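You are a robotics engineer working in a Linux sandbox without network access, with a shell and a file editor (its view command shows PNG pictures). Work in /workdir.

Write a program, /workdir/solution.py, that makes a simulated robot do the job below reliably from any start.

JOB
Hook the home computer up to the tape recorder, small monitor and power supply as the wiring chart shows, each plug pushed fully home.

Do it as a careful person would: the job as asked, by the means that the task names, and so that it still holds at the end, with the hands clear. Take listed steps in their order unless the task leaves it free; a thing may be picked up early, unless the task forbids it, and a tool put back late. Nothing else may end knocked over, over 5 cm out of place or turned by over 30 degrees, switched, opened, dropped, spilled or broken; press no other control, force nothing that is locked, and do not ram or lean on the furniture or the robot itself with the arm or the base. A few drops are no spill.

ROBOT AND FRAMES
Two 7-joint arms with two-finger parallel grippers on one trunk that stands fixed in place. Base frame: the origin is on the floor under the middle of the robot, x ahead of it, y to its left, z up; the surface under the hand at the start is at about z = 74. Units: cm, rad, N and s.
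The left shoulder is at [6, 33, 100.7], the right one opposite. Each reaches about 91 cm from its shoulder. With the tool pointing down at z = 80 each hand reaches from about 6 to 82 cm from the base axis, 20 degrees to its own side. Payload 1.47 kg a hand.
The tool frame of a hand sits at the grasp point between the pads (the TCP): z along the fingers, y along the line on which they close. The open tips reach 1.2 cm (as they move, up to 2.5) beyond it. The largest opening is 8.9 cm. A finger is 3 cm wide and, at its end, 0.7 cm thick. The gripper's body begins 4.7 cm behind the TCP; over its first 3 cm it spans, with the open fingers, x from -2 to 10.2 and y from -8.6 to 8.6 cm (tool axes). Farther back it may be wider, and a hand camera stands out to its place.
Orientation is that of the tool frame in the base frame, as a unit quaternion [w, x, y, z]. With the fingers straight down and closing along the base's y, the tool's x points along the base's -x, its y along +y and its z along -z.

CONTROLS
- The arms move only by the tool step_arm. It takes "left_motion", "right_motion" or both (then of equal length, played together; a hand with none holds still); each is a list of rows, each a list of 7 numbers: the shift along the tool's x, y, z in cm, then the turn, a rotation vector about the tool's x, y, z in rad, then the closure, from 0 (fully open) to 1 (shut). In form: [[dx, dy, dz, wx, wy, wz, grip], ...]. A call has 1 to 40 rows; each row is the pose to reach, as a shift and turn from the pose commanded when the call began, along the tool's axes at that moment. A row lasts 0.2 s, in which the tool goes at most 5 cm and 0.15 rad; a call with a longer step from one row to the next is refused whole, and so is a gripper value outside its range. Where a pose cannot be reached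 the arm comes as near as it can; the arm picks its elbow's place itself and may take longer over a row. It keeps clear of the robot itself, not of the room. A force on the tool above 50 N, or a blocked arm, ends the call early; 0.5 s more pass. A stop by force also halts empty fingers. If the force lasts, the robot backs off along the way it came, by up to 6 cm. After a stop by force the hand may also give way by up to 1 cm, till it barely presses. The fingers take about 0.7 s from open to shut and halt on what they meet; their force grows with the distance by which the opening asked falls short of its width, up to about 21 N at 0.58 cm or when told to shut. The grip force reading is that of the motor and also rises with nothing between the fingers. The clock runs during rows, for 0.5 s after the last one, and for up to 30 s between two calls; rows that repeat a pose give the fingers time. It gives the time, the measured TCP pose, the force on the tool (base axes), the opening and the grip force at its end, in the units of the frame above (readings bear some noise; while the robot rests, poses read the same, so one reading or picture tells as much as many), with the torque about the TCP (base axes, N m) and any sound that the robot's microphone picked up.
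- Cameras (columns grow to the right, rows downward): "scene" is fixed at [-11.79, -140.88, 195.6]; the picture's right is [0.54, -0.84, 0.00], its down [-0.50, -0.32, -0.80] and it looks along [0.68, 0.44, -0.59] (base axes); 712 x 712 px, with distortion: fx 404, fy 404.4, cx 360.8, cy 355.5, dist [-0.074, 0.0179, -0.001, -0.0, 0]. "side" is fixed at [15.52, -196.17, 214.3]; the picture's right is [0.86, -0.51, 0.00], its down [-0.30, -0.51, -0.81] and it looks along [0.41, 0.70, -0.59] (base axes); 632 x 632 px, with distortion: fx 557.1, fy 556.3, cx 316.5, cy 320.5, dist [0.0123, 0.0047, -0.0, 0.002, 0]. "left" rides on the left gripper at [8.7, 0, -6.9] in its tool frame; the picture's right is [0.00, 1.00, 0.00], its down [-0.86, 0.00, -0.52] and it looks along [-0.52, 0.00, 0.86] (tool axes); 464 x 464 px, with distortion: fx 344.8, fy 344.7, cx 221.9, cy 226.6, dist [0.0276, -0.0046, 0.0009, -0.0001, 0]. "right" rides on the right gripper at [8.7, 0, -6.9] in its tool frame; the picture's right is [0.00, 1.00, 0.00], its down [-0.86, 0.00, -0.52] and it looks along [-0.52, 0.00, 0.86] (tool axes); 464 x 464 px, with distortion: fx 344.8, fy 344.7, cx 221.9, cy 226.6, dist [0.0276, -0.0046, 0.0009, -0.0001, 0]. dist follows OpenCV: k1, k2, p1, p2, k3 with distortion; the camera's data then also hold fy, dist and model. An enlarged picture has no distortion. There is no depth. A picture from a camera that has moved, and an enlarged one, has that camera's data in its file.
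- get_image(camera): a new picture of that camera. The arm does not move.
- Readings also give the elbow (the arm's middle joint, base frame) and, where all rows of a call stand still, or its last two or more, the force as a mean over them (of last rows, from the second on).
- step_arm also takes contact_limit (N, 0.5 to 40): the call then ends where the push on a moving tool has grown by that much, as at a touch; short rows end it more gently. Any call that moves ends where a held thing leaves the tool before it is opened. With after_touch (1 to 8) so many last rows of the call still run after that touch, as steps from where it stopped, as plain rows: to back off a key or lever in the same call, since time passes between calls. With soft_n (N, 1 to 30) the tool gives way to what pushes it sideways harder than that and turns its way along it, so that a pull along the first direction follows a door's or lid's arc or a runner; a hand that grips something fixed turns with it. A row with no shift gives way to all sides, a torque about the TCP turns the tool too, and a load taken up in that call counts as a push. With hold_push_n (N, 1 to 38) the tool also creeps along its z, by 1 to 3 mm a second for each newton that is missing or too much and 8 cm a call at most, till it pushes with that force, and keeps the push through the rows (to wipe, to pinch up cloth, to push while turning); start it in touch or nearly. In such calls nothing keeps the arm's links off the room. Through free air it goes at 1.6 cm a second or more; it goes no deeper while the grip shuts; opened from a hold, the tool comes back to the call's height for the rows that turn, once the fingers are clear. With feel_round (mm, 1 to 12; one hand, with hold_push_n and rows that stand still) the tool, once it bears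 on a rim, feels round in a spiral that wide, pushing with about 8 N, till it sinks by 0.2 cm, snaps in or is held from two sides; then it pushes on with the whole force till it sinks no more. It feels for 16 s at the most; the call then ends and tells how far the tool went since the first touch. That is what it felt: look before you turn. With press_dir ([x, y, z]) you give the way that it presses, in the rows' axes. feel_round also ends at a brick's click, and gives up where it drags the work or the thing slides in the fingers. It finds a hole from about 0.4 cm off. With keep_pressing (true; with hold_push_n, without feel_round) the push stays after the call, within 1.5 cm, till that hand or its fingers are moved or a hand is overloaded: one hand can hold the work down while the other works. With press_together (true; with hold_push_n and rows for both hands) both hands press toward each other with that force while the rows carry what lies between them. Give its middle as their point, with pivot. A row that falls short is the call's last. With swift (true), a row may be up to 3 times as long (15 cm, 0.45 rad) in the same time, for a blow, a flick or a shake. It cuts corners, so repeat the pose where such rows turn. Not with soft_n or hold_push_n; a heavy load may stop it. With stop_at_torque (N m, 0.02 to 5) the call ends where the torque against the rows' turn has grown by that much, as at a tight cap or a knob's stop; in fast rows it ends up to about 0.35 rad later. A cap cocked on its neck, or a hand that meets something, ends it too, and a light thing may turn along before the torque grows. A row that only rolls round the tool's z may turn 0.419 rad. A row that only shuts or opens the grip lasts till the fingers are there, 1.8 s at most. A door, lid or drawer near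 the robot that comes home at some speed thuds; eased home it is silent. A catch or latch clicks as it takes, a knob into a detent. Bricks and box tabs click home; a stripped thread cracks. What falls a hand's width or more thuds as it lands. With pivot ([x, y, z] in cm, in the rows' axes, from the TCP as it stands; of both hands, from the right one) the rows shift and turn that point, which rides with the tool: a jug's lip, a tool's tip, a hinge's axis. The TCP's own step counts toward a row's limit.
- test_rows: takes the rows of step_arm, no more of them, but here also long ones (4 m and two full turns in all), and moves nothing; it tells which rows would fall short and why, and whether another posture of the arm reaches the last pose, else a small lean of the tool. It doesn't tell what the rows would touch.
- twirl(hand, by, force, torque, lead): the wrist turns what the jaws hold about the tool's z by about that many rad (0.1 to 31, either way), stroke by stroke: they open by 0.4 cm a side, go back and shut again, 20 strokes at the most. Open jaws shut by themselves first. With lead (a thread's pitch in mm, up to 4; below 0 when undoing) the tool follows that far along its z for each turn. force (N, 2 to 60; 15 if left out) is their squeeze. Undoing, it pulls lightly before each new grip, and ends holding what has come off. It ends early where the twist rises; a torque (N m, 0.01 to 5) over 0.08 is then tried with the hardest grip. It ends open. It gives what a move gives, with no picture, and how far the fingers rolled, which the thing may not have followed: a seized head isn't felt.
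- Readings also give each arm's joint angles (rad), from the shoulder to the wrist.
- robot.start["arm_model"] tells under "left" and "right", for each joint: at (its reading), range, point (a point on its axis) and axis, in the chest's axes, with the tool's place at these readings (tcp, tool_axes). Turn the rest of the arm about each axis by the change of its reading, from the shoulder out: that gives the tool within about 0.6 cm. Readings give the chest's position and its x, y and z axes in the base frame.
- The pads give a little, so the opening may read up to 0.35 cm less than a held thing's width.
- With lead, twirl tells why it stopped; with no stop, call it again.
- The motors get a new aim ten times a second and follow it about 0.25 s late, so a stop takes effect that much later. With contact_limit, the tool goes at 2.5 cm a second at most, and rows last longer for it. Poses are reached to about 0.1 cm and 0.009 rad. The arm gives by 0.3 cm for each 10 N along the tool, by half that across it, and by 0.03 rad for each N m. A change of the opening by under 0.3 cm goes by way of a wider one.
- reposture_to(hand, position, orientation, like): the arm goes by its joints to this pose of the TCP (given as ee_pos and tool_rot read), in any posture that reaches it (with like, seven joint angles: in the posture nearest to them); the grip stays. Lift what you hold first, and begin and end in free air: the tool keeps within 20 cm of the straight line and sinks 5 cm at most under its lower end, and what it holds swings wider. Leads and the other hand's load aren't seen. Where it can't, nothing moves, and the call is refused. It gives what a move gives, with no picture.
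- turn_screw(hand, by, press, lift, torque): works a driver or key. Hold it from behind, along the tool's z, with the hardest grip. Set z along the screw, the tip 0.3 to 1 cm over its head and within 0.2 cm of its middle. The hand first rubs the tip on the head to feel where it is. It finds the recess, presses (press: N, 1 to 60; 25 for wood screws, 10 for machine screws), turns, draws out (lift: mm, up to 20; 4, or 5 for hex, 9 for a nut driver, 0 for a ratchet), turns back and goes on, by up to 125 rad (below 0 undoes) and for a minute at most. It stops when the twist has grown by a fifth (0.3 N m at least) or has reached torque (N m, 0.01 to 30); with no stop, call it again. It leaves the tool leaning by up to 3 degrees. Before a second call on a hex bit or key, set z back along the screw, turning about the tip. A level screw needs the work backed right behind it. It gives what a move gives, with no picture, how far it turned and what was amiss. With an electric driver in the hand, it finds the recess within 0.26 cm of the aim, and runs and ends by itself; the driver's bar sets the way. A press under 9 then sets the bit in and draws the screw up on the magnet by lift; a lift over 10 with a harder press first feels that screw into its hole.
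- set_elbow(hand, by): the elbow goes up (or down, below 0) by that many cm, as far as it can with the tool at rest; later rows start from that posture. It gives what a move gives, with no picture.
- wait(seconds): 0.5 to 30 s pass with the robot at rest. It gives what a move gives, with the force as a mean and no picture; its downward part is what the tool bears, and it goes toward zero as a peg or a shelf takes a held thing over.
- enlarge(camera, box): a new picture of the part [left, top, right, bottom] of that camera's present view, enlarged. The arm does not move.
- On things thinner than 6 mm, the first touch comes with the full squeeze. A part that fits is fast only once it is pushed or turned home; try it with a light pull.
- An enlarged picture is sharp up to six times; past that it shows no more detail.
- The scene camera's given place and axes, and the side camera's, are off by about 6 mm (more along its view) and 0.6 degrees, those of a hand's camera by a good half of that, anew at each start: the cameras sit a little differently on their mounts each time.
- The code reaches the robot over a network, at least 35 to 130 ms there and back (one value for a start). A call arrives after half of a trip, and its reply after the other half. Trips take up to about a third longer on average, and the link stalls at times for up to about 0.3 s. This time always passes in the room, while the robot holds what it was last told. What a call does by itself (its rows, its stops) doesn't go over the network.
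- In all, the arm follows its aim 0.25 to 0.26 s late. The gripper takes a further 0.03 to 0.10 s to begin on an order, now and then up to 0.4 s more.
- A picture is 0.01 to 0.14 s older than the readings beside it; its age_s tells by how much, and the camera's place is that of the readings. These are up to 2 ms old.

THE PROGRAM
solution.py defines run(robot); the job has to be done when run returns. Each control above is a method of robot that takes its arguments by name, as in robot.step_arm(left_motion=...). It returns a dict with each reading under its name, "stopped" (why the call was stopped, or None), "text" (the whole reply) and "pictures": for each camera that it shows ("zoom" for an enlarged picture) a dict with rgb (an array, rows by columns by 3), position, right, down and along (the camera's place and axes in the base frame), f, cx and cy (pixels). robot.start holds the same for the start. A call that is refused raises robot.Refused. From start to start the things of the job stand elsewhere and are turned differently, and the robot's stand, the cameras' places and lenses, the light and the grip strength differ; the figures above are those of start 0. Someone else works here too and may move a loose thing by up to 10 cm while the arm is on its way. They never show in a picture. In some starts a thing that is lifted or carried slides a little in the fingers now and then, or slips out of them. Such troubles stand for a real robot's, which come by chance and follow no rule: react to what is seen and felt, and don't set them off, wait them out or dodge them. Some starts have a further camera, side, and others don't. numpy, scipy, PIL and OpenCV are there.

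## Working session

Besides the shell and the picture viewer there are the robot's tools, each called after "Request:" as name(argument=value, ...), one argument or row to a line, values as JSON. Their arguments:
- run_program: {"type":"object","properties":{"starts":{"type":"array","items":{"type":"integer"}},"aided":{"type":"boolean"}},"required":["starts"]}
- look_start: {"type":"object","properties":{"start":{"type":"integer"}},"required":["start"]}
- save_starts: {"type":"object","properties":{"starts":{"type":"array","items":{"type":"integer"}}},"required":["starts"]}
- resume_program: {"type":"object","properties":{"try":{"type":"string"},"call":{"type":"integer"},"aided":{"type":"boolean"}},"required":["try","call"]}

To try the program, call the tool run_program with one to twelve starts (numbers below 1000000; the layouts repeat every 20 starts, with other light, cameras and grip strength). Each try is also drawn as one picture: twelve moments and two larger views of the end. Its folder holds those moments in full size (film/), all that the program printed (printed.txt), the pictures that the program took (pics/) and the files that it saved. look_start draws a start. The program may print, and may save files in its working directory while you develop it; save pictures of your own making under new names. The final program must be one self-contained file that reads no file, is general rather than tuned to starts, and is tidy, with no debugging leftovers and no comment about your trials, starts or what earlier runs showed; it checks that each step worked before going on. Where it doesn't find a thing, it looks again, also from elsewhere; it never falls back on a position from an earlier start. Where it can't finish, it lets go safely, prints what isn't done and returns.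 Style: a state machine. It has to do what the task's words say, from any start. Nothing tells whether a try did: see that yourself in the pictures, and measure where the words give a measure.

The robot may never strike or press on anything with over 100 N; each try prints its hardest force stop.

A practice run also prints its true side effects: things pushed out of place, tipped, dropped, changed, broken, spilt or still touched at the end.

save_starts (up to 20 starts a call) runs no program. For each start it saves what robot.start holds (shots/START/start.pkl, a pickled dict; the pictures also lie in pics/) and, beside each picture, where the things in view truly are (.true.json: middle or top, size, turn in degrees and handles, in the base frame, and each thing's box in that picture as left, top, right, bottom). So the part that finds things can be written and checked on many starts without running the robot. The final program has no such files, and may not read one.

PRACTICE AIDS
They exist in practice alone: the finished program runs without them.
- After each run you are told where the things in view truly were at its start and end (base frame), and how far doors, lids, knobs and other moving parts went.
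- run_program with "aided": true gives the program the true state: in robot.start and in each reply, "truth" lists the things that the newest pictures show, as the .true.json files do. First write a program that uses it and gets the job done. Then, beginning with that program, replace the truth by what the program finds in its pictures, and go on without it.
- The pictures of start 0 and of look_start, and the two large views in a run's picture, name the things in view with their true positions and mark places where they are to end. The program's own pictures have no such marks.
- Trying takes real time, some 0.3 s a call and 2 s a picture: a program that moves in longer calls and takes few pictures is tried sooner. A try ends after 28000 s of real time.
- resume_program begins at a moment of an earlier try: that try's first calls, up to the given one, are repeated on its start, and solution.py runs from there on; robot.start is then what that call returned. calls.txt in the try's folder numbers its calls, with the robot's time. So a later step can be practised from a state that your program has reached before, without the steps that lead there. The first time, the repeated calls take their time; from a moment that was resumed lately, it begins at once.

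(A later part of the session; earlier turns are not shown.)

```bash
cd /workdir; cat src/70_scene.py src/80_planning.py
```

```text
# --------------------------------------------------------------------------- what is known of the table

class Scene:
    """The devices, the loose plugs and the filled sockets as last seen."""

    def __init__(self, table):
        self.table, self.seen_wall = table, None
        self.devices, self.filled = {}, set()
        self.trust = dict.fromkeys(DEVICES, 0.0)
        self.plugs = {colour: [] for colour in PINS}

    def reset(self, table):
        """Take a new height of the table; the plugs have to be found again."""
        for name in self.devices:
            self.shift(name, (table - self.table) * UP)
        self.table, self.plugs = table, {colour: [] for colour in PINS}

    def shift(self, name, by):
        self.devices[name] = self.devices[name].shifted(by)

    @property
    def wall(self):
        """Where the wall on the left stands. Till it is seen, it is taken to be close."""
        if self.seen_wall is not None:
            return self.seen_wall
        return self.row()[1] + 39

    def socket(self, link):
        return self.devices[link.device] @ Pose([0, SOCKETS[link.device][link.label], SOCKET_HEIGHT], np.eye(3))

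    def filled_labels(self, name):
        return [link.label for link in self.filled if link.device == name]

    def row(self):
        """Roughly the middle of the computer's front; with no device found, the middle of the work area."""
        beside = {"computer": 0.0, "recorder": 24.0, "monitor": -38.0}
        places = (self.devices[name].p - [0, y, 0] for name, y in beside.items() if name in self.devices)
        return next(places, np.r_[np.mean(WORK_AREA, 0), self.table])

    def obstacles(self):
        """Boxes (frame, low corner, high corner) round the devices, the supply and the plugs in place."""
        boxes = [(pose, [0, -DEVICES[name][0] / 2, 0], [DEVICES[name][1], DEVICES[name][0] / 2, DEVICES[name][2] + 0.2])
                 for name, pose in self.devices.items()]
        if "computer" in self.devices:
            boxes.append((self.devices["computer"], [0.5, -27, 0], [22, -16.5, 9]))
        if "monitor" in self.devices:
            boxes.append((self.devices["monitor"], [-1.5, -10, 1], [0, -4, 5]))
        return boxes + [(self.socket(link), [-4, -0.7, -0.7], [0, 0.7, 0.7]) for link in self.filled]

    def gap(self, points):
        """The least distance from these points to the wall and the obstacles; negative inside them."""
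        gaps = [self.wall - points[:, 1].max()]
        for pose, low, high in self.obstacles():
            local = pose.inverse().apply(points)
            gaps.append(np.maximum(low - local, local - high).max(1).min())
        return min(gaps)

    def is_free(self, points):
        """Which points lie on the open table in front of the devices."""
        free = points[..., 1] < self.wall - 0.5
        for name, pose in self.devices.items():
            local = pose.inverse().apply(points)
            free &= (local[..., 0] < -0.6) | (np.abs(local[..., 1]) > DEVICES[name][0] / 2 + 9)
        return free

    def _in_view(self, views, name):
        if name not in self.devices:
            return False
        front = self.devices[name].apply(face_outline(name, self.filled_labels(name))[:, :3])
        return max(view.shows(front).sum() for view in views) >= 45

    def track_devices(self, views, names=DEVICES):
        """Refine the poses of the devices that these views show about where they were."""
        for name in names:
            if self._in_view(views, name):
                pose, match = track_device(views, name, self.devices[name], self.filled_labels(name))
                if match > 0.27 and self._rings_show(views, name, pose):
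                    self.devices[name] = pose

    def find_devices(self, views):
        """Look for the devices anew. A find counts only with an end in view, as the sockets look alike."""
        for name, (width, _, _) in DEVICES.items():
            filled = self.filled_labels(name)
            ends = [[[0, side * (width / 2 + beyond), z] for z in (1, 5) for beyond in (-1, 1)] for side in (1, -1)]
            found = [(pose, match) for pose, match in device_candidates(views, name, self.table, filled)
                     if match > 0.3 and any(view.shows(pose.apply(ends)).all(1).any() for view in views)]
            if self._in_view(views, name):
                pose, match = track_device(views, name, self.devices[name], filled)
                found += [(pose, match + 0.02)] if match > 0.27 else []
                self.trust[name] *= 0.5
            for pose, match in found:
                if match > self.trust[name] and self._rings_show(views, name, pose):
                    self.devices[name], self.trust[name] = pose, match

    def trusts(self, name):
        return self.trust[name] > 0.2

    def _rings_show(self, views, name, pose):
        """Whether most of the free sockets in view are seen where this pose puts them."""
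        seen = []
        for label, y in SOCKETS[name].items():
            spots = pose.apply([[0, y + dy, SOCKET_HEIGHT + dz] for dy in (0, -0.12, 0.12) for dz in (0, -0.12, 0.12)])
            showing = [view for view in views if view.shows(spots + [0, 0.7, 0]).all() and view.shows(spots - [0, 0.7, 0]).all()]
            if showing and label not in self.filled_labels(name):
                seen.append(max(ring_marks(view, spots)[0].max() for view in showing) > 0.05)
        return not seen or np.mean(seen) > 0.6

    def note_wall(self, view):
        if "recorder" in self.devices:
            self.seen_wall = find_wall(view, self.devices["recorder"]) or self.seen_wall

    def note_plugs(self, view, colours):
        """Replace what was known of loose plugs in the part of the table that this view shows."""
        for link in self.filled:
            view.cover(self.socket(link).apply(box([-4, -0.8, -0.7], [0, 0.8, 0.7])))
        top = TopView(view, self.table + AXIS_HEIGHT, self.is_free)
        for colour in colours:
            seen = top.plugs(colour)
            kept = [old for old in self.plugs[colour]
                    if not top.shows_plug(old.pose) and not any(same_plug(old.pose, new.pose) for new in seen)]
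            self.plugs[colour] = sorted(seen + kept, key=lambda plug: -plug.quality)

    def plug_for(self, link, links):
        """The loose plug for one of the links of a lead, so chosen that the lead does not cross itself."""
        plugs = [plug.pose for plug in self.plugs[link.colour][:len(links)]]
        if not plugs or any(other.device not in self.devices for other in links):
            return None
        if len(plugs) == 1:
            return plugs[0]
        leftmost = max(links, key=lambda other: self.socket(other).p[1])
        return (max if link == leftmost else min)(plugs, key=lambda plug: plug.p[1])

    def forget_plug(self, colour, pose):
        self.plugs[colour] = [plug for plug in self.plugs[colour] if not same_plug(plug.pose, pose)]


# --------------------------------------------------------------------------- grips and postures

class Grip(namedtuple("Grip", "tilt yaw roll opening ahead")):
    """How the fingers meet a lying plug; ahead is how far its body's front stands out before them."""

    def merit(self):
        """Less than 1 by as much as the fingers are askew."""
        return 1 - 0.6 * abs(np.sin(self.yaw)) - 0.8 * abs(self.tilt - 0.1) - abs(self.roll)

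    def tool(self):
        """The tool's pose in the plug's frame, with the lowest corner of the tips just over the table."""
        behind = self.ahead + FINGER_HALF_WIDTH * np.cos(self.tilt) + FINGER_REACH * np.sin(self.tilt)
        level = tool_pose([-1.4, 0, 0] + (1.4 - behind) * heading(self.yaw), self.tilt, self.yaw, self.roll)
        up = attitude(self.yaw, 0, self.roll)[:, 2]
        lowest = level.apply(fingertips(self.opening))[:, 2].min()
        return level.shifted(up * (0.08 - AXIS_HEIGHT - lowest) / up[2])

    def held(self):
        """The plug's pose in the tool's frame once the pads have turned it their way."""
        return self.tool().inverse() @ Pose([-1.4, 0, 0] + 1.4 * heading(self.yaw), attitude(self.yaw, 0, self.roll))


Plan = namedtuple("Plan", "hand grip lean direct place")
LEANS = radians([-65, -55, -42, -28, -12, 10, 25, 40])
HOVER, HIGH = 9.0, 16.0

# Rounds of looking along the row: how far back from it, the hand's tilt in degrees, how far aside.
VIEWPOINTS = [(24, 12, 0), (24, -6, 0), (14, 4, -9), (34, 14, 7)]


def grips_for(link):
    """Grips with which a plug can go straight into this socket.

    Upright fingers hold most of the plug. The monitor is tall, so there the hand has to lean back
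    to keep the gripper's body off it.
    """
    tilts, ahead = ((21,), 0.25) if link.device == "monitor" else ((6, 13, 20), 0.35)
    return [Grip(radians(tilt), radians(yaw), 0.0, 2.5 + abs(yaw) / 45, ahead)
            for yaw in (0, 12, -12, 24, -24) for tilt in tilts]


def rescue_grips():
    """Grips that only serve to lay an awkwardly lying plug somewhere better."""
    return [Grip(radians(tilt), radians(yaw + about), radians(roll), 2.2 + abs(yaw) / 35, -0.2)
            for roll in (0, 8, -8, 15, -15) for yaw in (0, 15, -15, 35, -35)
            for tilt in (14, 25, 0) for about in (0, 180)]


class Planner:
    """Chooses hands, grips and postures that keep off the joints' limits, the wall and the devices."""

    def __init__(self, scene, hands):
        self.scene, self.hands = scene, hands

    def other(self, hand):
        return next(other for other in self.hands if other is not hand)

    def home(self, hand):
        """Where the wrist has room to turn right round."""
        return tool_pose([34, 25 * hand.side, self.scene.table + 33], radians(8))

    def parking(self, hand):
        y = -34 if hand.side < 0 else min(self.scene.wall - 16, 40)
        return tool_pose([32, y, self.scene.table + 34], radians(8), radians(-10 * hand.side))

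    def clearance(self, hand, joints):
        """The least distance of the arm and its gripper from the wall, the things and the table."""
        links, tool = hand.arm.links(joints)
        hull = tool.apply(gripper_hull(hand.opening))
        return min(self.scene.gap(links) - LINK_RADIUS, self.scene.gap(hull), hull[:, 2].min() - self.scene.table - 5)

    def room(self, hand, postures):
        """How easy the tightest posture is: 1 is ample, 0 is at a joint's limit or too near something."""
        if postures is None:
            return -np.inf
        least = 1.0
        for joints in postures:
            links = hand.arm.links(joints)[0]
            least = min(least, hand.arm.spare(joints), (links[0, 2] - LOWEST_ELBOW) / 5,
                        (self.scene.gap(links[:4]) - LINK_RADIUS - 1.5) / 5, (self.scene.gap(links[4:]) - LINK_RADIUS - 0.3) / 2)
        return least

    def posture(self, hand, goal):
        """Joint angles for a pose in free air: with room, and near those that the arm has."""
        postures = [joints for joints in (hand.arm.solve(goal, lean) for lean in LEANS) if joints is not None]
        return max(postures, default=None,
                   key=lambda joints: min(self.room(hand, [joints]), 0.6) - 0.1 * norm(joints - hand.joints))

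    def route(self, hand, goal, joints):
        """The stops (pose, posture) on a way to goal by the joints that keeps clear of things, or None."""
        home = self.home(hand)
        leans = [hand.arm.lean(hand.arm.frames(posture)[0]) for posture in (hand.joints, joints)]
        stops = [(home, posture) for posture in (hand.arm.solve(home, lean) for lean in leans) if posture is not None]
        best, best_way = -np.inf, None
        for way in ([], stops[:1], stops[1:], stops):
            postures = [hand.joints] + [posture for _, posture in way] + [joints]
            passed = np.vstack([np.linspace(a, b, 14)[1:] for a, b in zip(postures, postures[1:])])[:-1]
            least = min(3.0, *(self.clearance(hand, posture) for posture in passed)) - 0.2 * len(way)
            if least > best:
                best, best_way = least, way + [(goal, joints)]
        return best_way if best > 0 else None

    def elbow_room(self, point, but=None):
        """The distance from a point on the table to the nearest loose plug, but for one; 4 at most."""
        plugs = [plug.pose for plugs in self.scene.plugs.values() for plug in plugs if plug.pose is not but]
        return min([4.0] + [norm(plug.apply([x, 0, 0]) - point) for plug in plugs for x in (0, -3, -6)])

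    def bare_places(self):
        """Places on the table before the monitor, those far from the plugs first."""
        places = self.scene.devices["monitor"].apply([[-x, y, 0] for x in (7, 10) for y in (0, 4, 8)])
        return sorted(places, key=lambda place: -self.elbow_room(place))

    def laying_place(self, link, plug):
        """A new place where a plug can lie handily in front of its socket."""
        socket = self.scene.socket(link)
        places = [Pose(socket.apply([-x, y, AXIS_HEIGHT - SOCKET_HEIGHT]), socket.R) for x in (8, 11, 6) for y in (0, -3, 3)]
        return max(places, key=lambda place: min(self.scene.gap(place.p[None]) / 1.8, 2 * norm(place.p - plug.p),
                                                 self.elbow_room(place.apply([-1.4, 0, 0]), plug)))

    def plan(self, link, plug, barred):
        """The best way to take a lying plug to its socket, else to a better place; None if there is none."""
        socket, place = self.scene.socket(link), self.laying_place(link, plug)
        for direct, grips in ((True, grips_for(link)), (False, rescue_grips())):
            grips = [grip for grip in grips if grip not in barred and self.fits(plug @ grip.tool(), grip)]
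            best, best_plan = 0.1, None
            for grip in sorted(grips, key=Grip.merit, reverse=True)[:15]:
                start = plug @ grip.tool()
                if direct:
                    end = socket @ grip.held().inverse()
                    path = [end.shifted(-5 * socket.R[:, 0] + 2 * UP), end.shifted(socket.R[:, 0]), end.shifted([-4, 0, 9])]
                else:
                    end = self.laying_pose(place, plug, grip)
                    path = [end.shifted(4 * UP), end, end.shifted(HOVER * UP)]
                for hand, lean in itertools.product(self.hands, LEANS):
                    across = max(0, *(-hand.side * (pose.p[1] - 6) for pose in (start, end)))
                    merit = grip.merit() - 0.02 * across
                    if merit <= best or (hand.name, lean) in barred:
                        continue
                    joints = hand.arm.solve(start.shifted(HIGH * UP), lean)
                    if joints is None or self.room(hand, [joints]) < 0:
                        continue
                    merit -= 0.02 * norm(joints - hand.joints)
                    merit *= min(1.0, 2 * self.room(hand, hand.arm.follow(joints, [start, start.shifted(4 * UP), *path])))
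                    if merit > best:
                        best, best_plan = merit, Plan(hand, grip, lean, direct, place)
            if best_plan:
                return best_plan
        return None

    def fits(self, tool, grip):
        """Whether the gripper is clear of things at this pose, with its camera on the robot's side."""
        return tool.R[1, 1] > 0.25 and self.scene.gap(tool.apply(gripper_hull(grip.opening))) > 0.8

    @staticmethod
    def laying_pose(place, plug, grip):
        """The tool's pose that lays a plug at place, turned toward its way as far as the wrist may."""
        start = plug @ grip.tool()
        yaw = wrap(plug.yaw + grip.yaw)
        wanted = wrap(place.yaw - yaw) if np.cos(grip.yaw) > 0 else np.clip(wrap(place.yaw - yaw - np.pi), -1.0 - yaw, 1.0 - yaw)
        middle = Pose(plug.apply([-1.4, 0, 0]), np.eye(3))
        return Pose(place.apply([-1.4, 0, 0]), attitude(wanted)) @ middle.inverse() @ start
```

```bash
cd /workdir; cat src/90_job.py; cat dev/footer.py
```

```text
# --------------------------------------------------------------------------- the job

class State(Enum):
    FIRST_LOOK = auto()
    SURVEY = auto()
    TOUCH_TABLE = auto()
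    CHOOSE = auto()
    APPROACH = auto()
    GRASP = auto()
    CARRY = auto()
    AIM = auto()
    PUSH = auto()
    RELEASE = auto()
    VERIFY = auto()
    LAY_DOWN = auto()
    FINAL_CHECK = auto()
    FINISH = auto()
    DONE = auto()


MOST_ATTEMPTS = 10
SEARCH_OFFSETS = [(0, 0), (0, 0.2), (0, -0.2), (0.2, 0), (-0.2, 0), (0, 0.4), (0, -0.4)]


class Job:
    """The state machine. Each state is the method of its name, and returns the state to follow."""

    def __init__(self, robot):
        self.readings = dict(robot.start)
        self.hands = [Hand(robot, name, self.readings) for name in ("left", "right")]
        self.scene = Scene(ROUGH_TABLE_HEIGHT)
        self.planner = Planner(self.scene, self.hands)
        self.table_touched = False
        self.attempts, self.barred, self.final_checks = Counter(), set(), 0
        self.link = self.plan = self.plug = self.held = self.held_as_seen = None
        self.seated = self.snapped = False

    def run(self):
        state = State.FIRST_LOOK
        while state is not State.DONE:
            try:
                state = getattr(self, state.name.lower())()
            except self.hands[0].robot.Refused as refusal:
                print(f"A call was refused: {refusal}")
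                state = State.DONE if state is State.FINISH else State.FINISH

    # ---- helpers

    @property
    def hand(self):
        return self.plan.hand

    @property
    def holding(self):
        return self.hand.closure == 1 and 1.1 < self.hand.opening < 1.6

    def open_links(self):
        return [link for link in CHART if link not in self.scene.filled and self.attempts[link] < MOST_ATTEMPTS]

    def known(self, links):
        """Whether the devices of these links have been found, and enough loose plugs for them."""
        needed = Counter(link.colour for link in links)
        return all(self.scene.trusts(link.device) for link in links) and \
            all(sum(plug.quality > 1 for plug in self.scene.plugs[colour]) >= n for colour, n in needed.items())

    def rise(self, hand):
        """Draw a low hand up and back from the devices."""
        missing = self.scene.table + HIGH - 1 - hand.aim.p[2]
        if missing > 0:
            lifted = hand.aim.shifted(min(missing, 5) * UP)
            hand.move(lifted, hand.aim.shifted([-3 if hand.aim.p[0] > 36 else 0, 0, missing + 1]), stride=2.0)

    def travel(self, hand, goal, joints=None):
        """Take an empty hand through free air to goal. Tells whether it got there."""
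        self.rise(hand)
        joints = self.planner.posture(hand, goal) if joints is None else joints
        route = None if joints is None else self.planner.route(hand, goal, joints)
        return route is not None and all(hand.swing(*stop) for stop in route)

    def park(self, hand):
        place = self.planner.parking(hand)
        return norm(hand.pose.p - place.p) < 3 or self.travel(hand, place)

    def look_round(self, rounds):
        """Visit viewpoints along the row, and give the views from each: the whole, and two halves enlarged."""
        for back, tilt, aside in VIEWPOINTS[:rounds]:
            for hand, y in zip((self.hands[0], self.hands[1], self.hands[1]), (23, -15, -35)):
                row = self.scene.row()
                place = [max(32, row[0] - back), min(row[1] + y + aside, self.scene.wall - 15), self.scene.table + 26]
                other = self.planner.other(hand)
                if abs(other.pose.p[1] - place[1]) < 28:
                    self.park(other)
                if not self.travel(hand, tool_pose(place, radians(tilt))):
                    continue
                if hand.opening < FULL_OPENING - 0.1:
                    hand.set_opening(FULL_OPENING)
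                picture = hand.picture()
                hand.calibrate(picture)
                halves = [hand.zoom([row[0] - 2, place[1] + dy, self.scene.table + SOCKET_HEIGHT], 13) for dy in (10, -10)]
                yield hand, [hand.view(picture), *halves]

    def before_socket(self, gap, rise):
        """The tool's pose that holds the pin's tip this far before its socket and this far above it."""
        tip = Pose([-PINS[self.link.colour][0] - gap, 0, rise], np.eye(3))
        return self.scene.socket(self.link) @ tip @ self.held.inverse()

    def let_go(self):
        self.hand.set_opening(self.plan.grip.opening)

    # ---- states

    def first_look(self):
        """Take a rough idea of the row from the pictures given at the start."""
        for hand in self.hands:
            picture = self.readings["pictures"][hand.name]
            hand.calibrate(picture)
            view = hand.view(picture)
            self.scene.find_devices([view])
            self.scene.note_wall(view)
        return State.SURVEY

    def survey(self):
        """Look from one place after another till the devices and the plugs still needed are found."""
        links = self.open_links()
        wanted = [link for link in links if self.link is None or link.colour == self.link.colour]
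        for count, (_, views) in enumerate(self.look_round(len(VIEWPOINTS)), 1):
            self.scene.find_devices(views)
            self.scene.note_wall(views[0])
            self.scene.note_plugs(views[0], {link.colour for link in links})
            if self.known(wanted) and (self.link is not None or count >= 3):
                break
        if "computer" not in self.scene.devices:
            return State.FINISH
        return State.CHOOSE if self.table_touched or "monitor" not in self.scene.devices else State.TOUCH_TABLE

    def touch_table(self):
        """Feel the table's height, on which all that the cameras tell depends."""
        self.table_touched, hand, heights = True, self.hands[1], []
        hand.set_opening(0)
        for place in self.planner.bare_places()[:3]:
            down = tool_pose(place + (FINGER_REACH + 0.3) * UP, radians(14))
            if not self.travel(hand, down.shifted(HIGH * UP)):
                continue
            if hand.move(down.shifted(1.2 * UP), guard=8):
                hand.move(down.shifted(-2 * UP), stride=0.15, guard=4)
            heights.append(hand.pose.apply(fingertips(0))[:, 2].min())
            if abs(heights[-1] - self.scene.table) < 0.2:
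                break
        self.rise(hand)
        if heights and abs(min(heights) - self.scene.table) > 0.2:
            self.scene.reset(min(heights))
            return State.SURVEY
        return State.CHOOSE

    def choose(self):
        """Take the next link of the chart, and the loose plug that suits it."""
        links = self.open_links()
        if not links:
            return State.FINAL_CHECK
        link = min(links, key=lambda link: (link.label == "POWER", 2 * self.attempts[link] // MOST_ATTEMPTS))
        if link != self.link:
            self.barred.clear()
        self.link, self.seated = link, False
        self.attempts[link] += 1
        self.plug = self.scene.plug_for(link, [other for other in links if other.colour == link.colour])
        if self.plug is None or not self.scene.trusts(link.device):
            self.attempts[link] += 1
            return State.SURVEY
        self.plan = self.planner.plan(link, self.plug, self.barred)
        if self.plan is None:
            self.barred.clear()
            self.scene.forget_plug(link.colour, self.plug)
            return State.CHOOSE
        return State.APPROACH

    def approach(self):
        """Come over the plug, and see that it still lies where it was."""
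        hand, grip, colour = self.hand, self.plan.grip, self.link.colour
        goal = self.plug @ grip.tool()
        high = goal.shifted(HIGH * UP)
        self.park(self.planner.other(hand))
        self.rise(hand)
        if abs(hand.opening - grip.opening) > 0.2:
            hand.set_opening(grip.opening)
        if not self.travel(hand, high, hand.arm.solve(high, self.plan.lean)):
            self.barred.add((hand.name, self.plan.lean))
            return State.CHOOSE
        hand.move(goal.shifted(HOVER * UP), rest=1)
        view = hand.look()
        self.scene.track_devices([view])
        self.scene.note_plugs(view, [colour])
        for seen in self.scene.plugs[colour]:
            if same_plug(seen.pose, self.plug) and abs(wrap(seen.pose.yaw - self.plug.yaw)) < radians(15):
                self.plug = seen.pose
                return State.GRASP
        return State.CHOOSE

    def grasp(self):
        """Measure the plug from close by, go down round it and shut the fingers."""
        hand, grip, colour = self.hand, self.plan.grip, self.link.colour
        if not self.seated:
            hand.move((self.plug @ grip.tool()).shifted(2.5 * UP), rest=1, guard=8)
            view = hand.zoom(self.plug.apply([-1.2, 0, 0]), 3.2)
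            self.scene.forget_plug(colour, self.plug)
            self.plug, match = refit_plug(view, colour, self.plug, [0.15, 0.12, 0, 0.05, 0, 0])
            if match < 0.2:
                return self.look_again()
        goal = self.plug @ grip.tool()
        if hand.move(goal.shifted(1.5 * UP), goal, stride=0.6, rest=1, guard=6):
            hand.settle(goal, 0.1)
        if hand.pose.p[2] - goal.p[2] < 0.5:
            hand.set_opening(0)
        if not self.holding:
            self.barred.add(grip)
            self.let_go()
            return self.look_again()
        tool, squared = hand.pose, grip.held().R
        self.held = Pose(tool.inverse().apply(self.plug.apply([-1.4, 0, 0])) * [1, 0, 1] + 1.4 * squared[:, 0], squared)
        if self.seated:
            return State.PUSH
        if not self.plan.direct:
            return State.LAY_DOWN
        plug, match = gripped_plug(hand.zoom(self.plug.apply([-1.2, 0, 0]), 3.0), colour, tool @ self.held, self.scene.table)
        self.held_as_seen = tool.inverse() @ plug
        self.held = tool.inverse() @ Pose(plug.p, attitude(plug.yaw, plug.pitch))
        home = self.scene.socket(self.link) @ self.held.inverse()
        fit_to_go = match > 0.22 and abs(plug.pitch) < radians(4) and self.scene.gap(home.apply(gripper_hull(1.4))) > 0.03
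        return State.CARRY if fit_to_go else State.LAY_DOWN

    def look_again(self):
        """Rise, and see how the plugs of the present colour lie now."""
        self.rise(self.hand)
        view = self.hand.look()
        self.scene.track_devices([view])
        self.scene.note_plugs(view, [self.link.colour])
        return State.CHOOSE

    def carry(self):
        """Bring the plug to just before and below its socket, where the camera shows both."""
        hand, link = self.hand, self.link
        lifted = hand.aim.shifted((SOCKET_HEIGHT + 2) * UP)
        arrived = hand.move(lifted, self.before_socket(4.0, 2.6), stride=1.0, rest=1, guard=10)
        if arrived and self.holding:
            self.scene.track_devices([hand.look()], [link.device])
            arrived = hand.move(self.before_socket(1.5, -0.7), stride=0.7, rest=1, guard=6)
        if arrived and self.holding:
            return State.AIM
        if self.holding:
            self.scene.trust[link.device] = 0.0
        return State.LAY_DOWN

    def aim(self):
        """Measure where the socket is, and check that the plug has not slid in the fingers."""
        hand, link, socket = self.hand, self.link, self.scene.socket(self.link)
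        view = hand.zoom((socket.p + (hand.pose @ self.held).apply([-2.5, 0, 0])) / 2, 3.6)
        place = find_socket(view, socket, link.colour)
        if place is None:
            self.scene.trust[link.device] = 0.0
            return State.LAY_DOWN
        self.scene.shift(link.device, place - socket.p)
        return State.LAY_DOWN if has_slid(view, link.colour, hand.pose @ self.held_as_seen) else State.PUSH

    def push(self):
        """Push the plug in; where its pin meets the rim, draw back and try a little to one side."""
        hand, socket = self.hand, self.scene.socket(self.link)
        if self.seated:
            self.press(hand.pose.shifted(socket.R[:, 0] * ((socket.p - self.plug.p) @ socket.R[:, 0])))
            return State.RELEASE
        home = socket @ self.held.inverse()
        for left, up in SEARCH_OFFSETS:
            end = home.shifted(socket.R @ [0, left, up])
            start = end.shifted(-(PINS[self.link.colour][0] + 0.3) * socket.R[:, 0])
            hand.move(start, stride=0.5, rest=1)
            hand.settle(start, 0.06)
            entered = self.press(end)
            if not self.holding:
                self.let_go()
                return self.look_again()
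            if entered:
                return State.RELEASE
            hand.move(hand.pose.shifted(-0.5 * socket.R[:, 0]))
        return State.LAY_DOWN

    def press(self, end):
        """Advance by small steps toward end, held to the line but giving way to what guides the pin.

        Tells whether the pin went in. A device may slide till the rail behind it takes the push.
        """
        hand, axes, pin = self.hand, self.scene.socket(self.link).R, PINS[self.link.colour][0]
        snapped_at = None
        for _ in range(30):
            along = (hand.pose.p - end.p) @ axes[:, 0]
            hand.move(hand.corrected(end.shifted(along * axes[:, 0]), 0.9).shifted(0.25 * axes[:, 0]), rest=2)
            depth, force = pin + (hand.pose.p - end.p) @ axes[:, 0], hand.force @ axes
            if snapped_at is None and "snap" in self.readings["text"]:
                snapped_at = depth
            self.snapped = snapped_at is not None
            if not self.holding or (not self.snapped and -force[0] > 7 and depth < 0.3):
                return False
            if -force[0] > (15 if self.snapped else 22) or depth > (snapped_at + 0.45 if self.snapped else pin + 3):
                break
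            end = end.shifted(axes @ (np.where(np.abs(force) > 2, force, 0) * [0, 0.015, 0.015]))
        return True

    def release(self):
        """Ease off the push, open, and lift the fingers clear of the plug."""
        hand, socket = self.hand, self.scene.socket(self.link)
        axis = socket.R[:, 0]
        hand.move(hand.pose, rest=1)
        self.plug = Pose((hand.pose @ self.held).p, socket.R)
        self.scene.shift(self.link.device, axis * max(0.0, (self.plug.p - socket.p) @ axis))
        self.let_go()
        hand.move(hand.aim.shifted(-0.6 * axis), hand.aim.shifted(-0.6 * axis + 5 * UP), stride=1.5, rest=1)
        return State.VERIFY

    def verify(self):
        """See that the plug sits in the socket, and that no gap is left before its body."""
        hand, link = self.hand, self.link
        self.scene.filled.add(link)
        self.scene.track_devices([hand.look()], [link.device])
        socket = self.scene.socket(link)
        plug = seated_plug(hand.zoom(socket.apply([-1.2, 0, 0]), 3.2), socket, link.colour)
        if plug is not None and (socket.p - plug.p) @ socket.R[:, 0] < (0.45 if self.snapped else 0.2):
            print(f"The {link.colour} plug is in the {link.device}'s {link.label} socket.")
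            return State.CHOOSE
        self.scene.filled.remove(link)
        self.attempts[link] += 1
        if plug is None or self.attempts[link] > MOST_ATTEMPTS:
            return self.look_again()
        self.plug, self.seated = plug, True
        return State.GRASP

    def lay_down(self):
        """Lay the held plug on the open table, to take it anew."""
        hand = self.hand
        goal = self.planner.laying_pose(self.plan.place, self.plug, self.plan.grip)
        if self.holding:
            back = hand.aim.shifted(-0.5 * heading(self.plan.place.yaw))
            lifted = back.shifted((goal.p[2] + 5 - back.p[2]) * UP)
            hand.move(back, lifted, goal.shifted(4 * UP), goal.shifted(0.8 * UP), stride=1.0, guard=10)
        if self.holding:
            hand.move(Pose([*hand.aim.p[:2], goal.p[2]], hand.aim.R), stride=0.3, guard=4)
        self.let_go()
        return self.look_again()

    def final_check(self):
        """Look along the row once more, and take up again any link whose plug is not in its socket."""
        self.final_checks += 1
        present = set()
        for hand, views in self.look_round(1):
            self.scene.find_devices(views)
            for link in self.scene.filled - present:
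                socket = self.scene.socket(link)
                if views[0].shows(socket.apply([[0, 0, 0], [-3, 0, 0]])).all() \
                        and seated_plug(hand.zoom(socket.apply([-1.2, 0, 0]), 3.2), socket, link.colour) is not None:
                    present.add(link)
            if present == self.scene.filled:
                return State.FINISH
        self.scene.filled = present
        return State.CHOOSE if self.final_checks < 3 else State.FINISH

    def finish(self):
        """Let go, take the hands away, and tell what is left undone."""
        missing = [link for link in CHART if link not in self.scene.filled]
        for link in missing:
            print(f"Not done: the {link.colour} plug into the {link.device}'s {link.label} socket.")
        if not missing:
            print("All plugs are home.")
        for hand in self.hands:
            if hand.closure == 1:
                hand.set_opening(3.0)
            self.rise(hand)
        return State.DONE


def run(robot):
    Job(robot).run()


# ---- DEV ONLY
import pickle as _pk, time as _tm, os as _os, traceback as _tb
np.set_printoptions(precision=2, suppress=True, linewidth=200)
_LIMIT, _RETRIES = 480, 7
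_D = {'truth': {}, 'n': 0, 'calls': 0, 'job': None}
_NAMES = {'recorder': 'tape recorder', 'computer': 'home computer', 'monitor': 'small monitor'}
class _Spy:
    def __init__(self, robot):
        self._r = robot; self.Refused = robot.Refused; self.start = dict(robot.start); self._note(self.start)
    def _note(self, rep):
        by = {}
        for t in rep.get('truth') or []: by.setdefault(t['name'], []).append(t)
        _D['now'] = rep.get('truth')
        for k, v in by.items(): _D['truth'][k] = v
    def __getattr__(self, name):
        f = getattr(self._r, name)
        def g(**kw):
            _D['calls'] += 1
            try: rep = f(**kw)
            except self.Refused as e:
                print('   REFUSED', name, str(e)[:300]); raise
            self._note(rep)
            extra = [l for l in rep['text'].split('\n') if l and not l.startswith(('left', 'right', 'chest', 'clock', 'truth'))]
            if name in ('step_arm', 'reposture_to'):
                h = kw.get('hand') or ('left' if 'left_motion' in kw else 'right')
                print('   #%d %s %s %s p %s F %s w %.2f/%.0f %s %s' % (_D['calls'], name[:4], h[0], len(kw.get(h + '_motion', [])) or np.round(rep[h + '_joint angles'], 1), np.array(rep[h + '_ee_pos']), np.array(rep[h + '_ft_force']), rep[h + '_grip_width'], rep[h + '_gripper_force'], (rep['stopped'] or '').split(';')[0], [e for e in extra if not e.startswith('stopped')] or ''))
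            return rep
        return g
def _tplugs(col):
    return [Pose(np.array(t['centre']) + attitude(radians(t['yaw'] + 90), radians(t['tilt'] - 90))[:, 0] * (3.8 - t['size'][2] / 2), attitude(radians(t['yaw'] + 90), radians(t['tilt'] - 90))) for t in _D['truth'].get(col + ' plug', [])]
def _tdev(n):
    for t in _D['truth'].get(_NAMES[n], []):
        yw = radians(t['yaw'] + 90)
        return Pose(np.array([*t['centre'][:2], 74.]) - heading(yw) * (t['size'][1] / 2 - (0.7 if n == 'monitor' else 0)), attitude(yw))
def _fmt(P, T=None):
    if P is None: return 'None'
    s = '%s %.1f' % (P.p, np.degrees(P.yaw))
    if isinstance(T, list): T = min(T, key=lambda t: norm(t.p - P.p), default=None)
    if T is not None: s += ' (err %s %.1f%s)' % (T.inverse().apply(P.p), np.degrees(wrap(P.yaw - T.yaw)), ' tp %.0f' % np.degrees(T.pitch) if abs(T.pitch) > 0.01 else '')
    return s
def _wrap(owner, name, after):
    g = globals() if owner is None else None
    f = g[name] if g else getattr(owner, name)
    def w(*a, **k):
        t = _tm.process_time(); r = f(*a, **k); after(r, _tm.process_time() - t, *a, **k); return r
    if g: g[name] = w
    else: setattr(owner, name, w)
def _keep(view, dt, hand, picture):
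    j = _D['job']
    with open('v%03d.pkl' % _D['n'], 'wb') as f:
        _pk.dump(dict(pic={k: v for k, v in picture.items()}, hand=hand.name, tool=(hand.pose.p, hand.pose.R), mount=(hand.mount_error.p, hand.mount_error.R), opening=hand.opening,
                      truth=_D['truth'], state=_D.get('state'), link=j and j.link and tuple(j.link), call=_D['calls'],
                      held=j and j.held and (j.held.p, j.held.R), plug=j and j.plug and (j.plug.p, j.plug.R),
                      devices=j and {k: (v.p, v.R) for k, v in j.scene.devices.items()}, filled=j and [tuple(l) for l in j.scene.filled]), f)
    print('   v%03d' % _D['n'], end=''); _D['n'] += 1
_wrap(Hand, 'view', _keep)
_wrap(Hand, 'calibrate', lambda r, dt, h, p: print('   calib', h.name, r, h.mount_error.p))
_wrap(Scene, 'find_devices', lambda r, dt, s, *a: print('   devices %.1fs' % dt, '; '.join(n[:3] + ' ' + _fmt(p, _tdev(n)) + ' q%.2f' % s.trust[n] for n, p in s.devices.items())))
_wrap(Scene, 'track_devices', lambda r, dt, s, *a: print('   track', [_fmt(p, _tdev(n)) for n, p in s.devices.items() if n == _D['job'].link.device]))
_wrap(Scene, 'note_wall', lambda r, dt, s, *a: print('   wall', s.seen_wall))
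_wrap(Scene, 'note_plugs', lambda r, dt, s, v, cols: [print('   plugs %.1fs' % dt, c, '; '.join(_fmt(p.pose, _tplugs(c)) + ' q%.2f' % p.quality for p in s.plugs[c])) for c in sorted(cols)])
_wrap(Planner, 'plan', lambda r, dt, *a: print('   plan %.1fs' % dt, r and (r.hand.name, np.degrees(r.grip[:3]).round(), r.grip[3:], round(np.degrees(r.lean)), r.direct)))
_wrap(Planner, 'route', lambda r, dt, s, h, g, j: (r is None or len(r) > 1) and print('   route', h.name, g.p, r and len(r)))
_wrap(None, 'refit_plug', lambda r, dt, v, c, g, *a, **k: print('   refit %.1fs' % dt, _fmt(r[0], _tplugs(c)), 'm %.2f' % r[1], 'shift', g.inverse().apply(r[0].p), 'pitch %.1f roll %.0f' % (np.degrees(r[0].pitch), np.degrees(np.arctan2(r[0].R[2, 1], r[0].R[2, 2])))))
_wrap(None, 'has_slid', lambda r, *a: r and print('   SLID'))
def _ring(r, dt, v, s, c):
    l = _D['job'].link; T = _tdev(l.device)
    print('   ring', r, r is not None and s.inverse().apply(r), 'true err', T and r is not None and T.inverse().apply(r) - [0, SOCKETS[l.device][l.label], 3])
_wrap(None, 'find_socket', _ring)
_wrap(None, 'seated_plug', lambda r, dt, v, s, c: print('   seated', r and s.inverse().apply(r.p)))
def _state(name):
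    f = getattr(Job, name)
    def w(self):
        _D['job'] = self; _D['state'] = name
        print(name.upper(), self.link and '/'.join(self.link), 'call', _D['calls'], 't %.0f' % self.readings['clock'], 'rt %.0f' % (_tm.time() - _D['t0']))
        if name != 'finish' and (_D['calls'] > _LIMIT or sum(self.attempts.values()) - len(self.attempts) > _RETRIES): print('DEV ABORT'); return State.FINISH
        r = f(self)
        if name in ('aim', 'grasp') and self.held is not None: print('   held', _fmt(self.hand.pose @ self.held, _tplugs(self.link.colour)))
        if name == 'verify' and _tdev(self.link.device):
            S = _tdev(self.link.device) @ Pose([0, SOCKETS[self.link.device][self.link.label], 3], np.eye(3))
            print('   TRUE gap', [S.inverse().apply(p.p) for p in _tplugs(self.link.colour) if norm(p.p - S.p) < 4], 'snap', self.snapped)
        return r
    setattr(Job, name, w)
for _s in State:
    if _s is not State.DONE: _state(_s.name.lower())
_run = run
def run(robot):
    _D['t0'] = _tm.time()
    _run(_Spy(robot))
    print('END calls', _D['calls'], 'rt %.0f' % (_tm.time() - _D['t0']))
```

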